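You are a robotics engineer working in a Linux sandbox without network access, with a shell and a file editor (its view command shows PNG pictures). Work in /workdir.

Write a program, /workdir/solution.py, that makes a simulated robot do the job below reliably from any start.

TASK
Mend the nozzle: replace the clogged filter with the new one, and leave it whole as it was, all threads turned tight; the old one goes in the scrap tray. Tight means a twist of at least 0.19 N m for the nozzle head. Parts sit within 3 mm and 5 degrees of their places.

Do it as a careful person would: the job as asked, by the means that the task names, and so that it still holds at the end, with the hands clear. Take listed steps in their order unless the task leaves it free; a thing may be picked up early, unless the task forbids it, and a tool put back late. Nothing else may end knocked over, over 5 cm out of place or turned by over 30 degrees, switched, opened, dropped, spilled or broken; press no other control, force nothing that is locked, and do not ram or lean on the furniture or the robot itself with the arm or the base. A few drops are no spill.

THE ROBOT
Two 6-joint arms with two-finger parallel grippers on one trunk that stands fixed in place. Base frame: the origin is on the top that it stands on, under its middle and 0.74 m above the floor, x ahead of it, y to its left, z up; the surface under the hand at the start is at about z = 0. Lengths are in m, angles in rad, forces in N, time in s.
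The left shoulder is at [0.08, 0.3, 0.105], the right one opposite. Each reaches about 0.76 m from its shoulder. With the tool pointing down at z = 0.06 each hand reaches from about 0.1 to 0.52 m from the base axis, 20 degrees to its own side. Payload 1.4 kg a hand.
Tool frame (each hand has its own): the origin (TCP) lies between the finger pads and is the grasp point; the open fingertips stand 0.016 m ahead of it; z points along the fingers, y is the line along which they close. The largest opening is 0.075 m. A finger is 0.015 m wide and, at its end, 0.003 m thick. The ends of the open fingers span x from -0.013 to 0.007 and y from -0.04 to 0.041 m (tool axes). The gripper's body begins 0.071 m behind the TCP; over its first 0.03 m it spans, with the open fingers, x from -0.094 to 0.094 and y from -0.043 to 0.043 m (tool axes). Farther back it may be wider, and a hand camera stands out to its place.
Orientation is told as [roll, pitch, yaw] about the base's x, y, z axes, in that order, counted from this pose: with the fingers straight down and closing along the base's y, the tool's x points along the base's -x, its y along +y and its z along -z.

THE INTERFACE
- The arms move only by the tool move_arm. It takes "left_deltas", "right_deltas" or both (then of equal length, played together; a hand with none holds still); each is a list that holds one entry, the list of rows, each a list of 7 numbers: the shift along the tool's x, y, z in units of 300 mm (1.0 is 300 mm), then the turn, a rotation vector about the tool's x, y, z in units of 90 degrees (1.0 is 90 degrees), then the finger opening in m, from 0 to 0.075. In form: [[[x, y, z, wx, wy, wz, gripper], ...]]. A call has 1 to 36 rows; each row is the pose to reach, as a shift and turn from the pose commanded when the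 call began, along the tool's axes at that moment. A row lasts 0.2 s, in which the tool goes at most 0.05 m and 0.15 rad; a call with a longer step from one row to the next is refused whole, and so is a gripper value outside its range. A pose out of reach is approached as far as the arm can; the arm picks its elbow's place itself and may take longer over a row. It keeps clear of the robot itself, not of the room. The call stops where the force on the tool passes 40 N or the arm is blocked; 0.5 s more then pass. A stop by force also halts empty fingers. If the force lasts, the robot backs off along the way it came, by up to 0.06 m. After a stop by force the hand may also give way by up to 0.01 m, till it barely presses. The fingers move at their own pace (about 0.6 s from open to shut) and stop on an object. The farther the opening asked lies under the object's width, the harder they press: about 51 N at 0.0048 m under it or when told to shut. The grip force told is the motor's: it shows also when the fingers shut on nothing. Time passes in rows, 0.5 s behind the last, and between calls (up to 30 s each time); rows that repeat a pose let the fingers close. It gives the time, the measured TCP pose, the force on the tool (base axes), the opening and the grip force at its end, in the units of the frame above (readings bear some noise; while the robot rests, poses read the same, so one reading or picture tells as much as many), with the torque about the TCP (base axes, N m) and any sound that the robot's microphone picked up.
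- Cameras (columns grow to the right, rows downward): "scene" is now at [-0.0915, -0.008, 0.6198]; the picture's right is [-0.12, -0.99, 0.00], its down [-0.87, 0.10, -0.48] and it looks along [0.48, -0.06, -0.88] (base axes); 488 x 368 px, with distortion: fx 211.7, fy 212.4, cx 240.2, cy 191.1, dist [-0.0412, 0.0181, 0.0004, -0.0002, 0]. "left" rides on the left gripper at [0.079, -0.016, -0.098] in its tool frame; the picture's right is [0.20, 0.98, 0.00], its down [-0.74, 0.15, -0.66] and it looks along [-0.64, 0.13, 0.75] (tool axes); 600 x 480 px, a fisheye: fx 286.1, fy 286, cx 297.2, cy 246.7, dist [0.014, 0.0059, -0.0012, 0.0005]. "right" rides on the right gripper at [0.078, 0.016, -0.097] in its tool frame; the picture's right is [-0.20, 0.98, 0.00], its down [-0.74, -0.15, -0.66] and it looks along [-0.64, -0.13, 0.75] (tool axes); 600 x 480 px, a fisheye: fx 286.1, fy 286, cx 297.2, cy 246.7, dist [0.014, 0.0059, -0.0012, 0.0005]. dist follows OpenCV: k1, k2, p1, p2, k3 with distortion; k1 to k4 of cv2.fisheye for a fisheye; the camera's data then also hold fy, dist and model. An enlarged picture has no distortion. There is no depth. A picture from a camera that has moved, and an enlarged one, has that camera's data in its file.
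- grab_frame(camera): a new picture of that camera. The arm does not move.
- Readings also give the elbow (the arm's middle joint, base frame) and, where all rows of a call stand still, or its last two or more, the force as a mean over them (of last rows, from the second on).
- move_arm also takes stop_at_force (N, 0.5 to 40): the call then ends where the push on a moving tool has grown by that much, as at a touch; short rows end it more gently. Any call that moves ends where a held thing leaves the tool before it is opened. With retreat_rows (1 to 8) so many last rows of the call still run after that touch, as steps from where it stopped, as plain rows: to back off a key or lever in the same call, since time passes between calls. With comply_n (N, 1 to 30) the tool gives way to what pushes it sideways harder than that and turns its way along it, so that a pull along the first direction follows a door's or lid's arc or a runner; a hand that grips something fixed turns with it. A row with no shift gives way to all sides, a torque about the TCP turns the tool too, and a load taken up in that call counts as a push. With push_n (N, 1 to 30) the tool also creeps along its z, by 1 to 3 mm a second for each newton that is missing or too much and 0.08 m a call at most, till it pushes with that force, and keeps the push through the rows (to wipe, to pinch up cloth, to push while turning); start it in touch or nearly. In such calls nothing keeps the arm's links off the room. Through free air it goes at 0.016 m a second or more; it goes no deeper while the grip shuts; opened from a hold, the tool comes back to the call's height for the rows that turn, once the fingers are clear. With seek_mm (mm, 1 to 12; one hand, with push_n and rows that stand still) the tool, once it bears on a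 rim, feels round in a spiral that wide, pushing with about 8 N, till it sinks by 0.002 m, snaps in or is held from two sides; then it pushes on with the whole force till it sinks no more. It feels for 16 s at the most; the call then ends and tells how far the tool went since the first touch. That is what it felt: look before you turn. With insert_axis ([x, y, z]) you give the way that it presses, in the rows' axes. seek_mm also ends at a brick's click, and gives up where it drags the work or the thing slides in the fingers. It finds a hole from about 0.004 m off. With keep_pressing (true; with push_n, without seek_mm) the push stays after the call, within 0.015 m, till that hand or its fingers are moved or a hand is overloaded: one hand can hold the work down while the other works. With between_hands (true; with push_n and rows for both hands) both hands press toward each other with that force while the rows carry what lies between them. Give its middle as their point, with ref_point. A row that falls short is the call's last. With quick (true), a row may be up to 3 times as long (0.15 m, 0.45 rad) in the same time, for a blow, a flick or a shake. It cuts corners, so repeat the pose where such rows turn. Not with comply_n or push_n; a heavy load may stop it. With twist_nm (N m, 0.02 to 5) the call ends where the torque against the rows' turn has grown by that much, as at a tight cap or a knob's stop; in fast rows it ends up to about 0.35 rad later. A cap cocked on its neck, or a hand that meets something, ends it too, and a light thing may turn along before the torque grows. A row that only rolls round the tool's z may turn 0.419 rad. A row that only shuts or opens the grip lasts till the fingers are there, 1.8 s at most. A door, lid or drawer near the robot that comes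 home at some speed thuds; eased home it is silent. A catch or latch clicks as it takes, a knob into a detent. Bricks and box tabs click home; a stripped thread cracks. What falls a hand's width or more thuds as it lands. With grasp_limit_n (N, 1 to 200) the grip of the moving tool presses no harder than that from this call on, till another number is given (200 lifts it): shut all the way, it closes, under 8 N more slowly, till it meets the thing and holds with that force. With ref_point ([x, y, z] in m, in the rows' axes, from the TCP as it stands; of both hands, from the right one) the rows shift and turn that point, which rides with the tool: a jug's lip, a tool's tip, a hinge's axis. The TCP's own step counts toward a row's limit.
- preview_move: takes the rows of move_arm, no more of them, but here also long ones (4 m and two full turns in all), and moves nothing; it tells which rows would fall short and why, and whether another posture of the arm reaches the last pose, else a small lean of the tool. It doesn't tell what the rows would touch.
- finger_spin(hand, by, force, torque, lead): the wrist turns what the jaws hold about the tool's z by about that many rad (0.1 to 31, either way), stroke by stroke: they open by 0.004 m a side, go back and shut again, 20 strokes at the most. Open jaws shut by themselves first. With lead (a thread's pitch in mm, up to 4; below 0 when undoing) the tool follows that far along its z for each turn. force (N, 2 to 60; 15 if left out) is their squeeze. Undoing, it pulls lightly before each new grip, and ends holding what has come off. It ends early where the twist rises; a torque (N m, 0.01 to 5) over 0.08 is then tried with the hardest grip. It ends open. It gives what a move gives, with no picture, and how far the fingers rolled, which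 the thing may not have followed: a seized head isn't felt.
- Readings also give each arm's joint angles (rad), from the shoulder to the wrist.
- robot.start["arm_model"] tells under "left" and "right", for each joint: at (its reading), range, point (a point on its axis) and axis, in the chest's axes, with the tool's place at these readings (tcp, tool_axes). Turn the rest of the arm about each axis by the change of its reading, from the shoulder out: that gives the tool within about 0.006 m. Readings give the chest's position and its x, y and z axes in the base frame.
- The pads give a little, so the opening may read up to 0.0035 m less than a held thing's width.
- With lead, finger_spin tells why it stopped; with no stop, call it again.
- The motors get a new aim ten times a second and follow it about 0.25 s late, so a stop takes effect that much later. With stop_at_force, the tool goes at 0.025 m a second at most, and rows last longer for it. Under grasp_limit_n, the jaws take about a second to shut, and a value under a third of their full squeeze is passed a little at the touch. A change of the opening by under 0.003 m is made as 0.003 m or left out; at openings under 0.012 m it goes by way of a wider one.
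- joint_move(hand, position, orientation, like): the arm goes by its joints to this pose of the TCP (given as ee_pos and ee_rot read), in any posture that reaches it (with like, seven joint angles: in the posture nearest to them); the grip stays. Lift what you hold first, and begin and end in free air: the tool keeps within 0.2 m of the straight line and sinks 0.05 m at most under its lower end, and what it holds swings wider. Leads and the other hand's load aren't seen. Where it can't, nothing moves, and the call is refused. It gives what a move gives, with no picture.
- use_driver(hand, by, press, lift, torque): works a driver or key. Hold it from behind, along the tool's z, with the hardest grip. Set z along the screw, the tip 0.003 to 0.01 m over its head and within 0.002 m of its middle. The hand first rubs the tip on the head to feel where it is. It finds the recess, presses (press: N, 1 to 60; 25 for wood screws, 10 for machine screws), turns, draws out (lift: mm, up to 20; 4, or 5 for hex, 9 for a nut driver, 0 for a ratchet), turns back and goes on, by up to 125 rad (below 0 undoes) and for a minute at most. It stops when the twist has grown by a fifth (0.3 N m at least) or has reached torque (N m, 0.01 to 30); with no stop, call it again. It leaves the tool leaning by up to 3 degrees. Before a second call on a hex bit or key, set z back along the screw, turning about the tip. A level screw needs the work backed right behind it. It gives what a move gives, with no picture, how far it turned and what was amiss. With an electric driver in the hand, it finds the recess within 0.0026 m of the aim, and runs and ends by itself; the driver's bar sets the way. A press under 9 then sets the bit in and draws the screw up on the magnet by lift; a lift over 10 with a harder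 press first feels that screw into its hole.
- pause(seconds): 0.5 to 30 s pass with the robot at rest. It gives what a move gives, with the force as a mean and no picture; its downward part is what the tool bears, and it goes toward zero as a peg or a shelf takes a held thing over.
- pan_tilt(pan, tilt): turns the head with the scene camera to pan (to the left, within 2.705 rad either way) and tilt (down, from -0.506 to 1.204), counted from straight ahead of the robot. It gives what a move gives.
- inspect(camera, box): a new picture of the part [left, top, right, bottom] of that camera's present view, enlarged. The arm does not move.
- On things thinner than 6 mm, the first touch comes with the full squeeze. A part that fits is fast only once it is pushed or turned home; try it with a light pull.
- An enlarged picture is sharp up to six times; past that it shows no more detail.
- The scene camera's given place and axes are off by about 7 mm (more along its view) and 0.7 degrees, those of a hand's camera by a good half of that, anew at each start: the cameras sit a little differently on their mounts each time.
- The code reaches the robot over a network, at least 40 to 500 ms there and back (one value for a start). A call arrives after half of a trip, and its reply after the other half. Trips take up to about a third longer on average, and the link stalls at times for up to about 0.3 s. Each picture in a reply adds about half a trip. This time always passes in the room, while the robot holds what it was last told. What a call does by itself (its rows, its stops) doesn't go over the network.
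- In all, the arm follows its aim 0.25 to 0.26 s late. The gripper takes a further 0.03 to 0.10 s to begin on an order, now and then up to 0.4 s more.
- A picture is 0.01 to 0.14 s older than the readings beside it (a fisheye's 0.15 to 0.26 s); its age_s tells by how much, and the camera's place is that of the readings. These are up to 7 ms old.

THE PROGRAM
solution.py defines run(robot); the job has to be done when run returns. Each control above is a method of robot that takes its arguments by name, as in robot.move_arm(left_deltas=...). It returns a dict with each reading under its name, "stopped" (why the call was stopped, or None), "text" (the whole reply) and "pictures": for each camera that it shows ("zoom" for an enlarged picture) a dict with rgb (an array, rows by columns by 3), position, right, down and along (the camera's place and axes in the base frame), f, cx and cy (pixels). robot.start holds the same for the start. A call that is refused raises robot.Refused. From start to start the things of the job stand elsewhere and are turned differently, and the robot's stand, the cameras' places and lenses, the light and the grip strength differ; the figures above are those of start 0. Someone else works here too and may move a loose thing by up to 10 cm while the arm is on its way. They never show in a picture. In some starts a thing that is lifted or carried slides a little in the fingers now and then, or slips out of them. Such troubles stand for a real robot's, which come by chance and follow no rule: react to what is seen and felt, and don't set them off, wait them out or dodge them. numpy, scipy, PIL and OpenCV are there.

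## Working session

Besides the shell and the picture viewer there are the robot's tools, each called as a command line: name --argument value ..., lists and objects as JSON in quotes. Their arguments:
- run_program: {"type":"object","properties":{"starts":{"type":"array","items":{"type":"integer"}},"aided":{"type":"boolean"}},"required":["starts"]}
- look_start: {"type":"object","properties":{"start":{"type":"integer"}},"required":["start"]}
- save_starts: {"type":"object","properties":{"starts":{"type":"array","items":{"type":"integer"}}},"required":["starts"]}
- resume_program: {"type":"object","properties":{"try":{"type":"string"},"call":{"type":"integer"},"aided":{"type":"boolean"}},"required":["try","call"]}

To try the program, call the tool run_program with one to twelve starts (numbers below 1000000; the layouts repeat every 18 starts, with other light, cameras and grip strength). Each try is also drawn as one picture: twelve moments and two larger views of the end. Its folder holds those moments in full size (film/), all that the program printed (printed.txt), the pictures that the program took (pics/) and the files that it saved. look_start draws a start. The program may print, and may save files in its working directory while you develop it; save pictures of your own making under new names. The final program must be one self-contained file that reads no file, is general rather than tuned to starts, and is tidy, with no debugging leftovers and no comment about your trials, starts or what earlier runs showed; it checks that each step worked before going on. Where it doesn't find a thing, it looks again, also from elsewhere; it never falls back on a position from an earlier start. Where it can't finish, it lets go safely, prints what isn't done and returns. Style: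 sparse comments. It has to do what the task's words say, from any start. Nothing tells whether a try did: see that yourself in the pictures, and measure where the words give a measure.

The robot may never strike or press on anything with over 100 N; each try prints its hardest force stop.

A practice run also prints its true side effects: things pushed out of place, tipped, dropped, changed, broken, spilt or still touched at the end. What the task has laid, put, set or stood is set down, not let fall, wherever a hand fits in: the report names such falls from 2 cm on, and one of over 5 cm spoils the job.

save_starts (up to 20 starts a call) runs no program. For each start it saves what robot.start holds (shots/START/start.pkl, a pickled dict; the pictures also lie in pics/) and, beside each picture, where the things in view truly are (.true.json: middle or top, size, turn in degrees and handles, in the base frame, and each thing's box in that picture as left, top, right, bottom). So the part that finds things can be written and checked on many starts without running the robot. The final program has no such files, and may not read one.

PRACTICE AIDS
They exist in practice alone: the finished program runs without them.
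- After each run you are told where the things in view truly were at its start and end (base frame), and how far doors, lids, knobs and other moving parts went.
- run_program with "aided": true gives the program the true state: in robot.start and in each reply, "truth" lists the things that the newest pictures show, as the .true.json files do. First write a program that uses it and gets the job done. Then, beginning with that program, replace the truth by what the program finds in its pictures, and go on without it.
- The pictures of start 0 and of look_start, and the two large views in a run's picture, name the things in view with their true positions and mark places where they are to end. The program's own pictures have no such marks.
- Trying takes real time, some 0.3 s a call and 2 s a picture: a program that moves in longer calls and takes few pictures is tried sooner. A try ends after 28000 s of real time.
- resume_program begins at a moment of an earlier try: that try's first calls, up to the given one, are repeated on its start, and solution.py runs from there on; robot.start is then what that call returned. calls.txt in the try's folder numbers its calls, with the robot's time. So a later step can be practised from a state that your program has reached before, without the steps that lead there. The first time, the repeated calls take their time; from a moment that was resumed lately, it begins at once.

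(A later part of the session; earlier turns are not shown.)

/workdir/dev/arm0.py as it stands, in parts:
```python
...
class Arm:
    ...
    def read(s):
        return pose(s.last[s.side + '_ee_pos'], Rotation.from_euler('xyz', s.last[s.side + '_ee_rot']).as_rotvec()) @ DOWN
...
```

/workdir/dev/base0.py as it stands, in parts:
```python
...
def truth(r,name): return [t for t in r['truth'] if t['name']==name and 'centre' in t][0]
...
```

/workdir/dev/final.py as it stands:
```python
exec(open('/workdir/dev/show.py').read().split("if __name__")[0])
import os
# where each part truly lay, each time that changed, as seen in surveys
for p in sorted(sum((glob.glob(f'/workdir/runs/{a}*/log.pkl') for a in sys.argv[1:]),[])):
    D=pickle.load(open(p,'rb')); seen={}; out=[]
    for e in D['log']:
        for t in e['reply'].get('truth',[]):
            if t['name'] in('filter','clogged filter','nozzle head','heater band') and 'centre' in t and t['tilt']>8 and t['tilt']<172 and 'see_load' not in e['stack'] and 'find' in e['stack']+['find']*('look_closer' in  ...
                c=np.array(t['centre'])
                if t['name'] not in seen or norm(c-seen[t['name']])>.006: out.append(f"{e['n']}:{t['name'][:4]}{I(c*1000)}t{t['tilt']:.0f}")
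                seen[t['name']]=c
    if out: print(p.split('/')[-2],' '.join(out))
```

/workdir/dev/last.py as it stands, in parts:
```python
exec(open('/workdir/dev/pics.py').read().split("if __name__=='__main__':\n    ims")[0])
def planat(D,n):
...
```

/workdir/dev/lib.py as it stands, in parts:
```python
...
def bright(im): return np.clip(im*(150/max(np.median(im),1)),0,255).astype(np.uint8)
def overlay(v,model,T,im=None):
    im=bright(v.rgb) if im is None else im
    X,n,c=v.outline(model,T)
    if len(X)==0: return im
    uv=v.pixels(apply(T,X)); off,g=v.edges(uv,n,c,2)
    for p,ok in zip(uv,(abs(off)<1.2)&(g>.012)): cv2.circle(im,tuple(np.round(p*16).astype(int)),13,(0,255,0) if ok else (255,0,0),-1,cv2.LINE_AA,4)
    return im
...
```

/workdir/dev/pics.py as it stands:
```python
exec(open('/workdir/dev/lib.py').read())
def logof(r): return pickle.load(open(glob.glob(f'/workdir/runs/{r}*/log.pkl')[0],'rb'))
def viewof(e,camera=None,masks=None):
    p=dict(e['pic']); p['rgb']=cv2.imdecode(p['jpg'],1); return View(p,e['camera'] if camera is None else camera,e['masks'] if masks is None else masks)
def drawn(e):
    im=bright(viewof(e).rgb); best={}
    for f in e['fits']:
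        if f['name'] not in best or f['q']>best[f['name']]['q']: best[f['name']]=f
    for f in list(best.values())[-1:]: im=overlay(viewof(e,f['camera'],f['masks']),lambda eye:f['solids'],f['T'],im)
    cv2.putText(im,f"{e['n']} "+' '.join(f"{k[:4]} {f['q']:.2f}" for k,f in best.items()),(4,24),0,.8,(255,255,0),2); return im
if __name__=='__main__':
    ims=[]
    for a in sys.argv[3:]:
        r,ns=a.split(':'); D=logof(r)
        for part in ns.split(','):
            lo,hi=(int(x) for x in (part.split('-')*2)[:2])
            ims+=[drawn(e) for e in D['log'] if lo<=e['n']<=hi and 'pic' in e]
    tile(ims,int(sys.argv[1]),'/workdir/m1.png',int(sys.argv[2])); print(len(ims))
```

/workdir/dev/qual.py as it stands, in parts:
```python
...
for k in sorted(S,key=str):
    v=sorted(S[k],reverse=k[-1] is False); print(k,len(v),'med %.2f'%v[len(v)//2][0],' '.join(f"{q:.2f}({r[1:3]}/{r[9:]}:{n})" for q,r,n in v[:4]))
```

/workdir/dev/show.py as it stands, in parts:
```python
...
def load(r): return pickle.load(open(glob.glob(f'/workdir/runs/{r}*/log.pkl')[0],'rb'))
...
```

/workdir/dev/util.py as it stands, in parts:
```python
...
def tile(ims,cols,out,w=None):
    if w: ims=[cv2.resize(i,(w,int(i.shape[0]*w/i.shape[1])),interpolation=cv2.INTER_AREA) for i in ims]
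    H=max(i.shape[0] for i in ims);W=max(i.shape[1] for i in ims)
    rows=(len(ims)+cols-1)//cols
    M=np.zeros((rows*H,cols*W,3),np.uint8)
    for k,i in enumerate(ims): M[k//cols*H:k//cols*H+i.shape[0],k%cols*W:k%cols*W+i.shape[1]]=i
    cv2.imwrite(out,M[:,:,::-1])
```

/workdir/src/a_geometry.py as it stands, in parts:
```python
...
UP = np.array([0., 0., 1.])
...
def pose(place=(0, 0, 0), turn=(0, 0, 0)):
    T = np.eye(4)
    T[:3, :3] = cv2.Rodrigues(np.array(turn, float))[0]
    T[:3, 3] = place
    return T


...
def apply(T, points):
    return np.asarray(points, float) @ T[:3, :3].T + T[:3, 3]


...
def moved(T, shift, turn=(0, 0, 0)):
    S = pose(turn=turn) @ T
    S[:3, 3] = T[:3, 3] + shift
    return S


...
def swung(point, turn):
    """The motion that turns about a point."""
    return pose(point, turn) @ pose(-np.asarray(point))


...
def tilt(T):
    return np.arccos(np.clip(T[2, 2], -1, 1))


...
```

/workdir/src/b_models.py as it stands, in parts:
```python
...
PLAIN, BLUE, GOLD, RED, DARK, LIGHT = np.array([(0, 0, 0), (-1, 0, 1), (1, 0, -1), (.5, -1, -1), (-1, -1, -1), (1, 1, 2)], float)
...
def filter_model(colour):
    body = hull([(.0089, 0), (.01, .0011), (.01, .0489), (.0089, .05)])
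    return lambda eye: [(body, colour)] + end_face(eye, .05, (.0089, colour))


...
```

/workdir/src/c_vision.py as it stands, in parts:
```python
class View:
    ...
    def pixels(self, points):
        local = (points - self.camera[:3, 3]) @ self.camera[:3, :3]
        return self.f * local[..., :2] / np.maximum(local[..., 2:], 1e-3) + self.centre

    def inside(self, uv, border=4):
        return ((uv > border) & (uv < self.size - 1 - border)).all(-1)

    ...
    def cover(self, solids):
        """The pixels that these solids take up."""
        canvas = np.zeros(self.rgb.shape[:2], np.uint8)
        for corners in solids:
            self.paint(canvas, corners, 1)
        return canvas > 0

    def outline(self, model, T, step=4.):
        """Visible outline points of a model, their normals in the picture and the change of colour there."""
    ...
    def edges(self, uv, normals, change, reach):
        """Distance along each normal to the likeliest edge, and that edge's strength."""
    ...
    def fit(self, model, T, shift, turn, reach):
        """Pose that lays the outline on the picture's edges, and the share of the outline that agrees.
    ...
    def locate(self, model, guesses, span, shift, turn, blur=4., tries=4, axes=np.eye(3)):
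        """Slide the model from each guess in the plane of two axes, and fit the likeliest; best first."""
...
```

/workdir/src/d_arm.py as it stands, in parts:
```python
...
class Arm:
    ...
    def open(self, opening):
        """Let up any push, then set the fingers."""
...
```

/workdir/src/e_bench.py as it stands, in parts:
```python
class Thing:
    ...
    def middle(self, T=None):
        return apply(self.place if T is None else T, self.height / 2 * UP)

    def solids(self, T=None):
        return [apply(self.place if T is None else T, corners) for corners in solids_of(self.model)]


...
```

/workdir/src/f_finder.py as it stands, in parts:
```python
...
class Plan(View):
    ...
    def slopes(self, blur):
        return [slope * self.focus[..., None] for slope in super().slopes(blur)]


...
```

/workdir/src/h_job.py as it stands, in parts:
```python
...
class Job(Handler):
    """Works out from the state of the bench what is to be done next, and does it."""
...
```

View /workdir/m1.png

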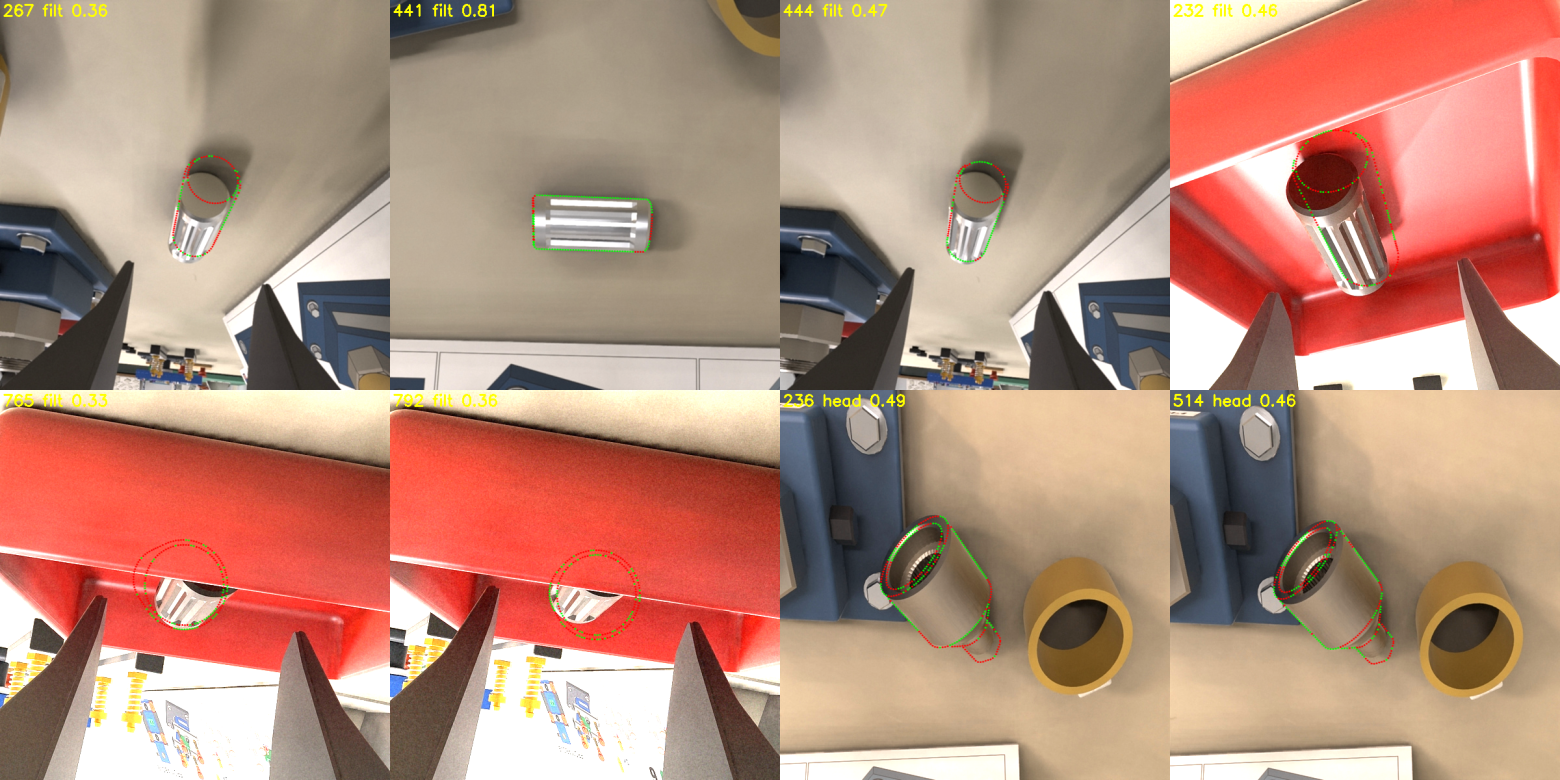

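```bash
cd /workdir
cat > dev/mkset.py <<'E'
exec(open('/workdir/dev/pics.py').read().split("if __name__=='__main__':\n    ims")[0])
NM={'filter':'new','clogged filter':'old','nozzle head':'head','heater band':'band'}
out=[]
for p in sorted(sum((glob.glob(f'/workdir/runs/{a}*/log.pkl') for a in sys.argv[1:]),[])):
    r=p.split('/')[-2]; D=pickle.load(open(p,'rb'))
    tn=[t for t in D['start']['truth'] if t['name']=='nozzle head'][0]['centre']
    for e in D['log']:
        if not e.get('fits') or 'see' not in e['stack'] or 'see_nozzle' in e['stack']: continue
        k=e['fits'][0]['name'][:4]
        if k=='tray': continue
        s=[s for s in D['steps'] if s['n0']<e['n']<=s['n1']][0]
        if s['places']['nozzle'] is None: continue
        off=np.r_[s['places']['nozzle'][:2,3]-tn[:2],0]
        tr={NM[t['name']]:(np.array(t['centre'])+off,t['tilt'],t['yaw']) for t in e['reply'].get('truth',[]) if t['name'] in NM and 'centre' in t}
        f=max(e['fits'],key=lambda f:f['q'])
        if k=='filt': who='old' if f['solids'][0][1].any() else 'new'
        else: who=k
        st=[x for x in e['stack'] if x not in('call','look','see')]
        out.append(dict(r=r,n=e['n'],who=who,mode=st[0],st=st[1],pic=e['pic'],camera=e['camera'],masks=e['masks'],truth=tr,T=f['T'],q=f['q'],guess=e['fits'][0]['guess'],places=s['places'],stack=s['stack'],see=e.get('see')))
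pickle.dump(out,open('/tmp/set.pkl','wb')); print(len(out))
E
python dev/mkset.py 021 022; cat > /tmp/t1.py <<'E'
exec(open('/workdir/dev/pics.py').read().split("if __name__=='__main__':\n    ims")[0])
import time,collections
S=pickle.load(open('/tmp/set.pkl','rb'))
class R: start=logof('022_start18')['start']
J=Job(R)
def ok(e,T):
    t=e['truth'].get(e['who']); p=getattr(J,e['who'])
    if not t: return False
    a,b=np.degrees(tilt(T)),t[1]
    if e['who']!='head': a,b=min(a,180-a),min(b,180-b)
    return norm(p.middle(T)-t[0])<.014 and abs(a-b)<8
def measures(v,model,T):
    pts,nn,ch=v.outline(model,T)
    if len(pts)<15: return [0]*4
    uv=v.pixels(apply(T,pts)); off,g=v.edges(uv,nn,ch,2); base=(abs(off)<1.2)&(g>.012)
    o=[base.sum()/max(len(pts),30)]
    for blur,k,thr in((1.,2,0),(1.,3,0),(1.5,3,0)):
        if (blur,) not in v.__dict__.setdefault('c',{}): v.c[blur,]=v.slopes(blur)
        gx,gy=(cv2.remap(s,uv[None].astype('f4'),None,cv2.INTER_LINEAR)[0] for s in v.c[blur,])
        ac,al=gx*nn[:,:1]+gy*nn[:,1:],gx*nn[:,1:]-gy*nn[:,:1]
        o.append((base&(norm(ac,axis=1)>k*norm(al,axis=1))).sum()/max(len(pts),30))
    return o
if __name__=='__main__':
    C=collections.defaultdict(list)
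    for e in S:
        v=viewof(e); p=getattr(J,e['who']); C[e['who'],'noz' if p.middle(e['T'])[2]>.06 else 'tab',bool(ok(e,e['T']))].append(measures(v,p.model,e['T']))
    np.set_printoptions(precision=2,suppress=True,linewidth=200)
    for k in sorted(C):
        a=np.array(C[k]); print(k,len(a),*np.percentile(a,(2,10,50) if k[2] else (98,90,50),axis=0).T)
    t=time.time(); v.fit(p.model,e['T'],.008,p.sway,6); print(time.time()-t)
E
python /tmp/t1.py
```

```text
1185
('band', 'noz', False) 18 [0.29 0.28 0.24] [0.21 0.2  0.18] [0.17 0.17 0.15] [0.18 0.17 0.15]
('band', 'noz', True) 98 [0.62 0.64 0.67] [0.58 0.6  0.64] [0.56 0.57 0.62] [0.55 0.57 0.61]
('band', 'tab', False) 35 [0.79 0.78 0.63] [0.78 0.76 0.62] [0.77 0.75 0.6 ] [0.77 0.75 0.6 ]
('band', 'tab', True) 73 [0.94 0.96 0.98] [0.94 0.95 0.98] [0.92 0.93 0.97] [0.92 0.94 0.97]
('head', 'noz', False) 43 [0.45 0.43 0.41] [0.38 0.36 0.33] [0.33 0.32 0.3 ] [0.33 0.33 0.29]
('head', 'noz', True) 107 [0.55 0.82 0.88] [0.41 0.73 0.81] [0.37 0.67 0.77] [0.34 0.65 0.74]
('head', 'tab', False) 220 [0.53 0.48 0.37] [0.45 0.36 0.29] [0.42 0.34 0.26] [0.41 0.34 0.25]
('head', 'tab', True) 75 [0.67 0.71 0.85] [0.61 0.63 0.8 ] [0.56 0.59 0.75] [0.55 0.57 0.75]
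('new', 'noz', False) 49 [0.98 0.97 0.64] [0.94 0.91 0.48] [0.93 0.88 0.44] [0.93 0.87 0.41]
('new', 'noz', True) 16 [0.8  0.82 0.9 ] [0.68 0.71 0.82] [0.62 0.64 0.76] [0.58 0.62 0.74]
('new', 'tab', False) 71 [0.99 0.97 0.84] [0.98 0.93 0.82] [0.96 0.92 0.8 ] [0.95 0.92 0.8 ]
('new', 'tab', True) 68 [0.5  0.67 0.91] [0.42 0.59 0.83] [0.35 0.56 0.78] [0.35 0.54 0.76]
('old', 'noz', False) 20 [0.71 0.32 0.  ] [0.66 0.24 0.  ] [0.61 0.17 0.  ] [0.63 0.23 0.  ]
('old', 'noz', True) 16 [0.8  0.83 0.93] [0.76 0.8  0.87] [0.7  0.75 0.85] [0.7  0.75 0.83]
('old', 'tab', False) 264 [0.7  0.65 0.56] [0.53 0.48 0.35] [0.48 0.43 0.31] [0.5  0.43 0.32]
('old', 'tab', True) 12 [0.54 0.68 0.8 ] [0.4  0.65 0.78] [0.34 0.63 0.76] [0.34 0.63 0.74]
0.009458541870117188
```

```bash
cd /workdir && python - <<'E'
s=open('dev/mkset.py').read()
s=s.replace("        else: who=k\n","""        else: who=k
        if k=='filt' and r<'022':
            who='old' if 'scrap' in s['name'] or 'clogged' in s['name'] else 'new'
""")
open('dev/mkset.py','w').write(s)
E
python dev/mkset.py 021 022; python /tmp/t1.py; cat > /tmp/t2.py <<'E'
exec(open('/tmp/t1.py').read().split("if __name__=='__main__':\n    C")[0])
for e in S:
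    p=getattr(J,e['who']); t=e['truth'].get(e['who'])
    if t is None: continue
    v=viewof(e); inside=v.inside(v.pixels(t[0]),40) and (t[0]-v.camera[:3,3])@v.camera[:3,2]>0
    if inside and (not ok(e,e['T']) or e['q']<.62) and e['who']!='band': print(e['r'][2:],e['n'],e['who'],e['mode'][:8],'%.2f'%e['q'],(t[0]*1000).round().astype(int),t[1],(1000*(p.middle(e['T'])-t[0])).round().astype(int),round(np.degrees(tilt(e['T']))),end=' | ')
E
python /tmp/t2.py
```

```text
1185
('band', 'noz', False) 18 [0.29 0.28 0.24] [0.21 0.2  0.18] [0.17 0.17 0.15] [0.18 0.17 0.15]
('band', 'noz', True) 98 [0.62 0.64 0.67] [0.58 0.6  0.64] [0.56 0.57 0.62] [0.55 0.57 0.61]
('band', 'tab', False) 35 [0.79 0.78 0.63] [0.78 0.76 0.62] [0.77 0.75 0.6 ] [0.77 0.75 0.6 ]
('band', 'tab', True) 73 [0.94 0.96 0.98] [0.94 0.95 0.98] [0.92 0.93 0.97] [0.92 0.94 0.97]
('head', 'noz', False) 43 [0.45 0.43 0.41] [0.38 0.36 0.33] [0.33 0.32 0.3 ] [0.33 0.33 0.29]
('head', 'noz', True) 107 [0.55 0.82 0.88] [0.41 0.73 0.81] [0.37 0.67 0.77] [0.34 0.65 0.74]
('head', 'tab', False) 220 [0.53 0.48 0.37] [0.45 0.36 0.29] [0.42 0.34 0.26] [0.41 0.34 0.25]
('head', 'tab', True) 75 [0.67 0.71 0.85] [0.61 0.63 0.8 ] [0.56 0.59 0.75] [0.55 0.57 0.75]
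('new', 'noz', False) 17 [0.44 0.34 0.17] [0.35 0.25 0.13] [0.33 0.25 0.13] [0.32 0.25 0.13]
('new', 'noz', True) 16 [0.8  0.82 0.9 ] [0.68 0.71 0.82] [0.62 0.64 0.76] [0.58 0.62 0.74]
('new', 'tab', False) 32 [0.99 0.97 0.85] [0.99 0.97 0.84] [0.96 0.94 0.83] [0.95 0.94 0.82]
('new', 'tab', True) 68 [0.5  0.67 0.91] [0.42 0.59 0.83] [0.35 0.56 0.78] [0.35 0.54 0.76]
('old', 'noz', False) 28 [0.66 0.45 0.  ] [0.6  0.24 0.  ] [0.52 0.22 0.  ] [0.55 0.23 0.  ]
('old', 'noz', True) 40 [0.78 0.8  0.93] [0.73 0.75 0.88] [0.69 0.71 0.85] [0.69 0.71 0.83]
('old', 'tab', False) 282 [0.7  0.65 0.55] [0.53 0.48 0.35] [0.49 0.43 0.3 ] [0.5  0.43 0.31]
('old', 'tab', True) 33 [0.58 0.68 0.8 ] [0.51 0.65 0.79] [0.46 0.63 0.77] [0.46 0.63 0.76]
0.010280609130859375
1_start19 177 old confirm 0.48 [ 306 -156   14] 90 [-21 -30  41] 1 | 1_start19 221 old look_clo 0.76 [ 308 -158   14] 90 [  4 -11 -10] 96 | 1_start25 243 old look_clo 0.56 [ 298 -283   14] 90 [-27  37  13] 91 | 1_start25 245 old look_clo 0.55 [ 298 -283   14] 90 [-30  29   5] 92 | 1_start25 247 old look_clo 0.67 [ 298 -283   14] 90 [-18  -4  -1] 89 | 1_start25 249 old look_clo 0.53 [ 298 -283   14] 90 [-31  25  29] 89 | 1_start25 252 old look_clo 0.69 [ 298 -283   14] 90 [-4 54 -8] 93 | 1_start25 254 old look_clo 0.44 [ 298 -283   14] 90 [ -3  31 -16] 90 | 1_start25 282 old look_clo 0.69 [ 298 -283   14] 90 [-5 56 -6] 88 | 2_start18 76 head confirm 0.57 [311 113 107] 0 [1 2 0] 0 | 2_start18 80 head confirm 0.58 [311 113 107] 0 [ 1  1 -2] 0 | 2_start18 86 head confirm 0.53 [311 114 107] 0 [1 1 0] 0 | 2_start18 91 head confirm 0.56 [311 114 107] 0 [ 1  1 -1] 0 | 2_start18 97 head confirm 0.46 [312 114 107] 0 [0 0 0] 0 | 2_start18 101 head find_at_ 0.46 [311 115 107] 0 [ 0 -1  0] 0 | 2_start18 174 head find_at_ 0.36 [311 113 107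] 0 [13  5 26] 37 | 2_start18 238 head find_at_ 0.33 [311 113 107] 0 [15  3 24] 23 | 2_start18 310 head find_at_ 0.41 [310 113 107] 0 [13 13 38] 25 | 2_start18 378 head find_at_ 0.40 [310 113 107] 0 [14 13 38] 25 | 2_start18 446 head find_at_ 0.38 [311 114 107] 0 [12  5 27] 33 | 2_start18 516 head find_at_ 0.33 [311 114 107] 0 [19 11 20] 36 | 2_start18 582 head find_at_ 0.34 [311 113 107] 0 [-4 12 41] 8 | 2_start18 640 head find_at_ 0.36 [312 114 107] 0 [-6 14 41] 23 | 2_start20 232 old confirm 0.46 [ 291 -203   14] 90 [-3  3  1] 89 | 2_start20 264 old look_clo 0.60 [ 291 -203   14] 90 [-43  10 -17] 89 | 2_start20 266 old look_clo 0.56 [ 291 -203   14] 90 [-36  36 -18] 88 | 2_start20 324 old look_clo 0.51 [ 291 -203   14] 90 [-15 -26   9] 15 | 2_start20 326 old look_clo 0.70 [ 291 -203   14] 90 [ -3 -25 -27] 97 | 2_start20 360 old look_clo 0.69 [ 290 -204   14] 90 [ 32  54 -20] 94 | 2_start20 362 old look_clo 0.57 [ 290 -204   14] 90 [ 50  51 -14] 88 | 2_start20 434 old look_clo 0.67 [ 290 -204   14] 90 [-35  30 -18] 93 | 2_start20 436 old look_clo 0.56 [ 290 -204   14] 90 [-39  31 -18] 90 | 2_start20 465 old look_clo 0.57 [ 289 -204   14] 90 [-40  21 -17] 89 | 2_start20 467 old look_clo 0.57 [ 289 -204   14] 90 [-34  35 -19] 88 | 2_start20 470 old look_clo 0.50 [ 289 -204   14] 90 [  5 -50 -24] 93 | 2_start20 472 old look_clo 0.65 [ 289 -204   14] 90 [ -5 -25 -24] 97 | 2_start20 542 old look_clo 0.58 [ 289 -204   14] 90 [  6 -49 -22] 92 | 2_start20 544 old look_clo 0.55 [ 289 -204   14] 90 [-11 -31  13] 16 | 2_start20 578 old look_clo 0.54 [ 290 -203   14] 90 [-41  30 -19] 89 | 2_start20 580 old look_clo 0.55 [ 290 -203   14] 90 [-40  14 -22] 92 | 2_start20 642 old look_clo 0.59 [ 290 -203   14] 90 [  6 -50 -22] 89 | 2_start20 644 old look_clo 0.60 [ 290 -203   14] 90 [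  1 -27 -12] 86 | 2_start20 716 new confirm 0.56 [279 -23  10] 90 [  -2 -174   -1] 83 | 2_start20 739 new confirm 0.71 [278 -24  10] 90 [   0 -172   -3] 87 | 2_start20 816 new confirm 0.69 [279 -21  10] 90 [  -2 -173   -2] 83 | 2_start21 267 new confirm 0.36 [369 189  10] 90 [-2  9 -2] 90 | 2_start21 444 new confirm 0.47 [369 189  10] 90 [-5 -2 -6] 96 | 2_start23 145 head look_clo 0.46 [299 246  18] 114 [-20 -15   5] 92 | 2_start23 147 head look_clo 0.46 [299 246  18] 114 [-25 -31  18] 88 | 2_start23 174 head look_clo 0.42 [299 246  18] 114 [ 5 12  6] 89 | 2_start23 176 head look_clo 0.57 [299 246  18] 114 [-24 -15  13] 72 | 2_start23 178 head look_clo 0.49 [299 246  18] 114 [-20 -17   3] 73 | 2_start23 184 head look_clo 0.52 [299 246  18] 114 [ 2 65 25] 3 | 2_start23 186 head look_clo 0.49 [299 246  18] 114 [ 2 66 27] 0 | 2_start23 207 head look_clo 0.50 [299 246  18] 114 [-17 -14   0] 91 | 2_start23 209 head look_clo 0.43 [299 246  18] 114 [ 3 11  1] 92 | 2_start23 228 head look_clo 0.51 [300 246  18] 114 [-19  -2  31] 14 | 2_start23 230 head look_clo 0.39 [300 246  18] 114 [-19 -13   4] 87 | 2_start23 236 head look_clo 0.49 [300 246  18] 114 [-3  3  4] 106 | 2_start23 324 head look_clo 0.47 [299 247  18] 114 [-35 -38  -4] 90 | 2_start23 346 head look_clo 0.47 [300 247  18] 114 [-18 -16   0] 91 | 2_start23 348 head look_clo 0.47 [300 247  18] 114 [-26 -30  18] 88 | 2_start23 380 head look_clo 0.47 [300 246  18] 114 [-18 -15   0] 91 | 2_start23 382 head look_clo 0.47 [300 246  18] 114 [-26 -29  18] 89 | 2_start23 408 head look_clo 0.47 [299 246  18] 114 [-18 -15   0] 92 | 2_start23 410 head look_clo 0.44 [299 246  18] 114 [-26 -30  18] 88 | 2_start23 414 head look_clo 0.53 [299 246  18] 114 [-18  -2  32] 13 | 2_start23 416 head look_clo 0.40 [299 246  18] 114 [5 9 2] 92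 | 2_start23 428 head look_clo 0.47 [299 246  18] 114 [ -4 -10  13] 83 | 2_start23 430 head look_clo 0.47 [299 246  18] 114 [-17 -14   0] 91 | 2_start23 432 head look_clo 0.49 [299 246  18] 114 [-24 -34  11] 93 | 2_start23 457 head look_clo 0.48 [299 246  18] 114 [-20 -14   2] 91 | 2_start23 459 head look_clo 0.47 [299 246  18] 114 [-25 -30  18] 89 | 2_start23 478 head look_clo 0.47 [299 246  18] 114 [-18 -15   1] 90 | 2_start23 480 head look_clo 0.43 [299 246  18] 114 [5 9 2] 92 | 2_start23 506 head look_clo 0.44 [299 246  18] 114 [-42 -33   3] 93 | 2_start23 508 head look_clo 0.46 [299 246  18] 114 [-25 -29  18] 88 | 2_start23 514 head look_clo 0.46 [299 246  18] 114 [-2  4  2] 104 | 2_start23 536 head look_clo 0.46 [300 246  18] 114 [-20 -15   1] 91 | 2_start23 538 head look_clo 0.48 [300 246  18] 114 [-26 -30  18] 89 | 2_start23 542 head look_clo 0.49 [300 246  18] 114 [-14   0  25] 16 | 2_start23 544 head look_clo 0.60 [300 246  18] 114 [0 3 2] 110 | 2_start23 548 head look_clo 0.45 [300 246  18] 114 [-3  4  3] 104 | 2_start23 570 head look_clo 0.48 [300 246  18] 114 [-20 -15   0] 91 | 2_start23 572 head look_clo 0.44 [300 246  18] 114 [-26 -30  18] 89 | 2_start23 578 head look_clo 0.47 [300 246  18] 114 [-3  3  2] 104 | 2_start23 600 head look_clo 0.48 [299 247  18] 114 [-19 -15   1] 91 | 2_start23 602 head look_clo 0.44 [299 247  18] 114 [-26 -30  17] 89 | 2_start23 638 head look_clo 0.46 [300 247  18] 114 [-19 -15   1] 90 | 2_start23 640 head look_clo 0.44 [300 247  18] 114 [-26 -30  18] 88 | 2_start23 644 head look_clo 0.50 [300 247  18] 114 [-15  -1  26] 15 | 2_start23 646 head look_clo 0.38 [300 247  18] 114 [5 8 3] 91 | 2_start23 650 head look_clo 0.46 [300 247  18] 114 [-21 -15   3] 90 | 2_start34 268 old look_clo 0.59 [ 156 -229   14] 90 [ 11  67 -15] 91 |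 2_start34 721 old look_clo 0.60 [ 155 -228   14] 90 [-5 57 33] 11 | 2_start34 772 old look_clo 0.59 [ 155 -228   14] 90 [-5 55 30] 11 | 
```

```bash
cd /workdir && cat > /tmp/t3.py <<'E'
exec(open('/tmp/t1.py').read().split("if __name__=='__main__':\n    C")[0])
def proof(v,model,T):
    pts,nn,ch=v.outline(model,T)
    if len(pts)<15: return 0.
    uv=v.pixels(apply(T,pts)); off,g=v.edges(uv,nn,ch,2)
    if not hasattr(v,'fine'): v.fine=v.slopes(1.)
    gx,gy=(cv2.remap(s,uv[None].astype('f4'),None,cv2.INTER_LINEAR)[0] for s in v.fine)
    ac,al=gx*nn[:,:1]+gy*nn[:,1:],gx*nn[:,1:]-gy*nn[:,:1]
    return ((abs(off)<1.2)&(g>.012)&(norm(ac,axis=1)>2*norm(al,axis=1))).sum()/max(len(pts),30)
def search(v,p,guesses,span,tries=12,hops=60,good=.8):
    fits=[(T,proof(v,p.model,T)) for T,q in v.locate(p.model,guesses,span,.008,p.sway,tries=tries)]
    rng=np.random.default_rng(0)
    for k in range(hops):
        fits.sort(key=lambda f:-f[1])
        if fits[0][1]>good: break
        T=fits[k%4 if k<hops*.7 and len(fits)>3 else 0][0]; m=p.middle(T); ray=(m-v.camera[:3,3])/norm(m-v.camera[:3,3])
        T=moved(swung(m,rng.normal(0,.1,3))@T,rng.normal(0,.003,3)+ray*rng.normal(0,.006))
        T=v.fit(p.model,T,.008,p.sway,9)[0]; fits.append((T,proof(v,p.model,T)))
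    return sorted(fits,key=lambda f:-f[1])
def attitudes(p,step=10):
    L=[p.lying]+[pose(.018*UP,(0,np.radians(114),0))@pose(-p.height/2*UP)]*(p is J.head)
    return [pose()]+[pose(turn=np.radians(y)*UP)@T for T in L for y in range(0,360 if p is J.head else 180,step)]
def doubt(e,m):
    p=getattr(J,e['who']); v=viewof(e)
    G=[moved(T,(m-p.middle(T))*(1,1,0)+r*UP) for T in attitudes(p) for r in (0.002,)]
    return v,search(v,p,G,.03)
J.old.model=filter_model(PLAIN)
if __name__=='__main__':
  ims=[]
  for e in S:
    if f"{e['r'][2:]}:{e['n']}".replace('_start','/') in sys.argv[1:]:
        p=getattr(J,e['who']); t=time.time()
        if e['mode']=='confirm': v=viewof(e); F=search(v,p,[e['guess']],.03)
        else: v,F=doubt(e,e['truth'][e['who']][0]+(.008,-.008,0))
        T,q=F[0]; im=overlay(v,p.model,T); cv2.putText(im,f"{e['n']} {q:.2f} {ok(e,T)} {len(F)} {time.time()-t:.1f}s",(4,24),0,.8,(255,255,0),2); ims.append(im)
  tile(ims,5,'/workdir/m1.png',310)
E
python /tmp/t3.py 2/20:232 2/20:264 2/20:324 2/20:360 1/25:243 1/25:247 2/21:267 2/21:444 2/23:145 2/23:174 2/23:176 2/23:236 2/23:544 2/34:268 2/34:721
```

```text
(no output)
```

View /workdir/m1.png

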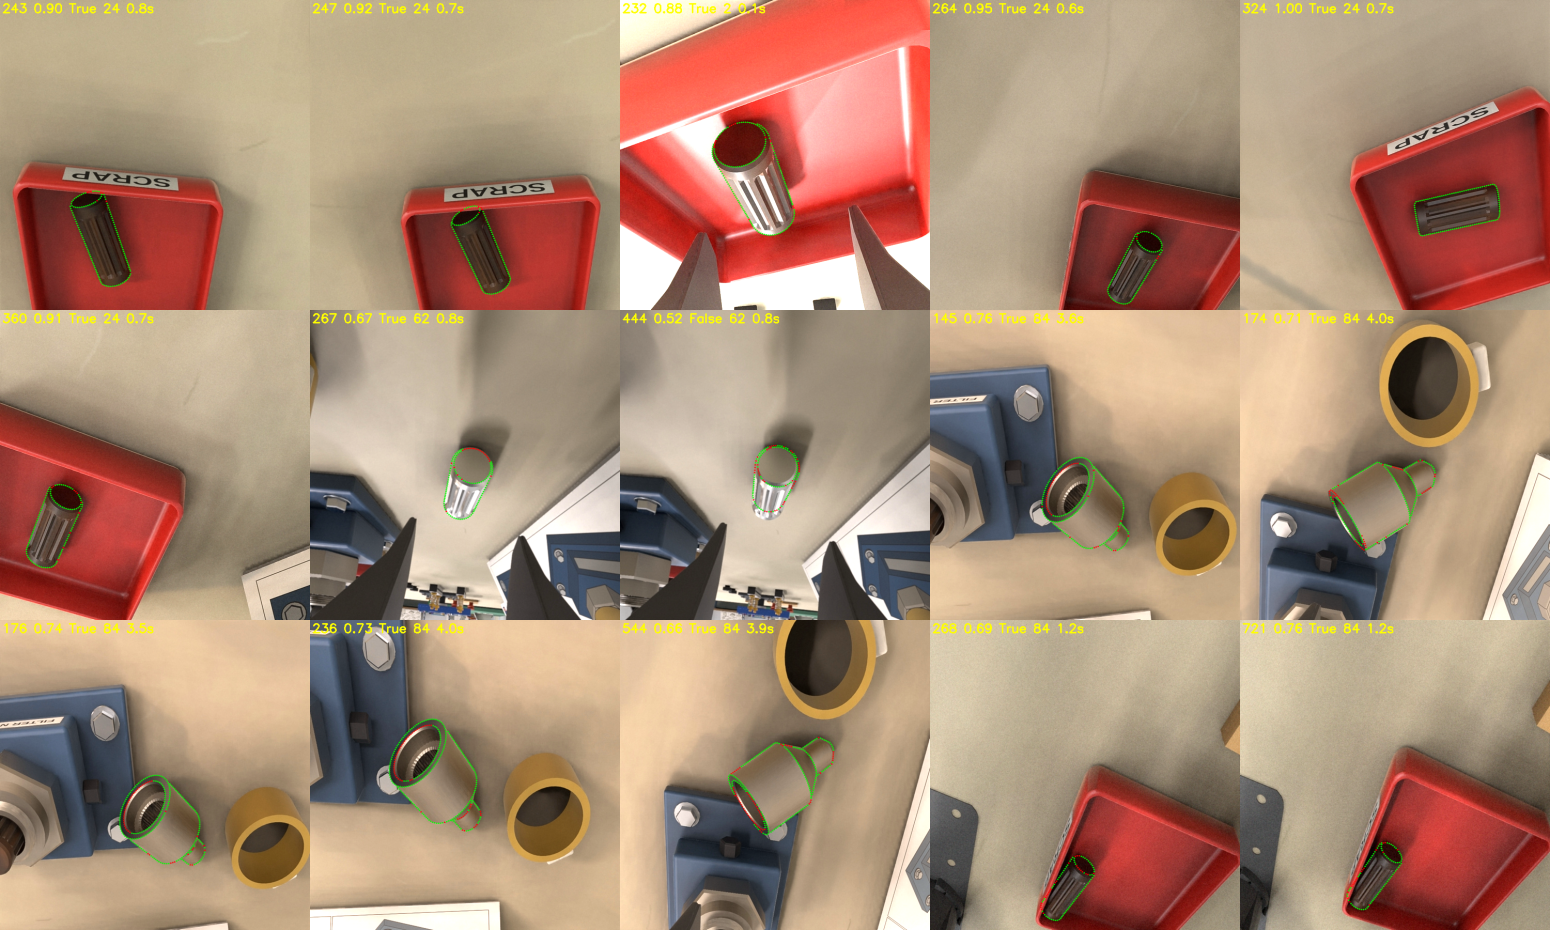

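```bash
cd /workdir && cat > /tmp/t4.py <<'E'
exec(open('/tmp/t3.py').read().split("if __name__=='__main__':\n  ims")[0])
from multiprocessing import Pool
def one(i):
    e=S[i]; p=getattr(J,e['who']); v,F=doubt(e,p.middle(e['guess'])); T,q=F[0]
    m=p.middle(T); other=[k for k,t in e['truth'].items() if norm(t[0]-m)<.025]
    sh=v.image.mean(2); c=v.cover(p.solids(T))
    return i,q,bool(ok(e,T)),other,T,apply(T,p.points)[:,2].min(),(np.percentile(sh[c],(25,50))/np.median(sh) if c.any() else (0,0))
I=[i for i,e in enumerate(S) if e['mode']=='look_closer']
seen=set(); K=[]
for i in I:
    e=S[i]; k=(e['r'],e['who'],tuple((e['camera'][:3,3]/.015).round()))
    if k not in seen: seen.add(k); K.append(i)
print(len(I),len(K))
with Pool(2) as P: Rr=P.map(one,K,4)
pickle.dump(Rr,open('/tmp/r4.pkl','wb'))
E
OMP_NUM_THREADS=1 timeout 570 python /tmp/t4.py; cat > /tmp/t5.py <<'E'
exec(open('/tmp/t1.py').read().split("if __name__=='__main__':\n    C")[0])
Rr=pickle.load(open('/tmp/r4.pkl','rb')); C=collections.defaultdict(list)
for i,q,o,other,T,low,sh in Rr:
    e=S[i]; C[e['who'],'ok' if o else 'on '+other[0] if other else 'false'].append((q,e['r'][2:].replace('_start','/')+':%d'%e['n'],low,sh))
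for k in sorted(C):
    v=sorted(C[k],key=lambda x:x[0],reverse=k[1]!='ok'); print(k,len(v),'med %.2f'%v[len(v)//2][0],' '.join(f"{q:.2f}({n} z{z*1000:.0f})" for q,n,z,s in v[:5]))
    if k[1]=='ok': print('   low',np.percentile([x[2]*1000 for x in v],(0,50,100)).round(),'shade',np.percentile([x[3] for x in v],(0,50,100),axis=0).round(2).T.tolist())
E
python /tmp/t5.py
```

```text
608 260
('band', 'false') 5 med 0.67 0.78(2/18:72 z-1) 0.76(2/28:416 z-2) 0.67(2/28:414 z-19) 0.66(2/28:449 z-18) 0.62(2/18:70 z-19)
('band', 'ok') 7 med 0.98 0.97(1/19:443 z-2) 0.97(2/31:379 z-2) 0.98(2/21:87 z-1) 0.98(2/26:70 z-2) 0.98(2/31:87 z-1)
   low [-2. -1. -1.] shade [[0.39, 0.41, 0.42], [0.46, 0.49, 0.53]]
('head', 'false') 83 med 0.35 0.62(2/18:552 z14) 0.58(2/18:669 z8) 0.58(2/18:274 z15) 0.53(2/18:484 z-7) 0.52(2/18:678 z-7)
('head', 'ok') 13 med 0.73 0.65(2/23:416 z-0) 0.70(2/23:172 z-0) 0.71(2/23:174 z-5) 0.73(2/23:147 z-1) 0.73(2/23:238 z-5)
   low [-5. -0.  3.] shade [[0.47, 0.6, 0.68], [0.58, 0.71, 0.78]]
('head', 'on band') 2 med 0.49 0.52(2/23:184 z10) 0.49(2/23:186 z10)
('new', 'false') 1 med 0.31 0.31(2/21:395 z-13)
('new', 'ok') 25 med 0.84 0.75(1/23:29 z1) 0.77(2/23:29 z3) 0.79(1/34:203 z3) 0.80(2/21:228 z-1) 0.80(2/31:29 z-0)
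   low [-1.  1.  4.] shade [[0.69, 0.81, 0.94], [0.76, 0.9, 1.13]]
('new', 'on head') 1 med 0.38 0.38(2/21:393 z2)
('new', 'on old') 4 med 0.83 0.98(2/20:712 z6) 0.84(2/21:311 z8) 0.83(2/21:288 z6) 0.82(2/21:290 z8)
('old', 'false') 87 med 0.56 0.80(1/25:270 z22) 0.77(2/20:264 z-29) 0.76(2/34:277 z-6) 0.76(2/34:195 z-9) 0.75(2/20:284 z7)
('old', 'ok') 12 med 0.94 0.64(1/19:221 z-7) 0.76(1/25:254 z-2) 0.80(2/33:198 z5) 0.90(1/25:243 z1) 0.92(1/25:247 z1)
   low [-7.  1.  7.] shade [[0.2, 0.27, 0.45], [0.27, 0.36, 0.62]]
('old', 'on band') 15 med 0.44 0.52(2/34:200 z-6) 0.51(2/34:438 z-7) 0.48(2/34:282 z-5) 0.47(2/20:384 z-8) 0.46(2/20:382 z11)
('old', 'on head') 5 med 0.41 0.46(2/20:183 z4) 0.42(2/34:173 z2) 0.41(2/20:461 z3) 0.40(2/34:175 z1) 0.40(2/34:420 z3)
```

```bash
cd /workdir && cat > /tmp/t6.py <<'E'
exec(open('/workdir/dev/pics.py').read().split("if __name__=='__main__':\n    ims")[0])
ims=[]
for r in ('021_start20','022_start31'):
    D=logof(r); L=[e for e in D['log'] if e.get('fits') and e['fits'][-1]['name'].startswith('terminal')]
    ims+=[bright(viewof(e).rgb) for e in L[:2]]
D=logof('022_start18'); ims+=[drawn(e) for e in D['log'] if e['n'] in (52,53,54,55,101,174) and 'pic' in e]
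tile(ims[:8],4,'/workdir/m1.png',390)
E
python /tmp/t6.py
```

```text
(no output)
```

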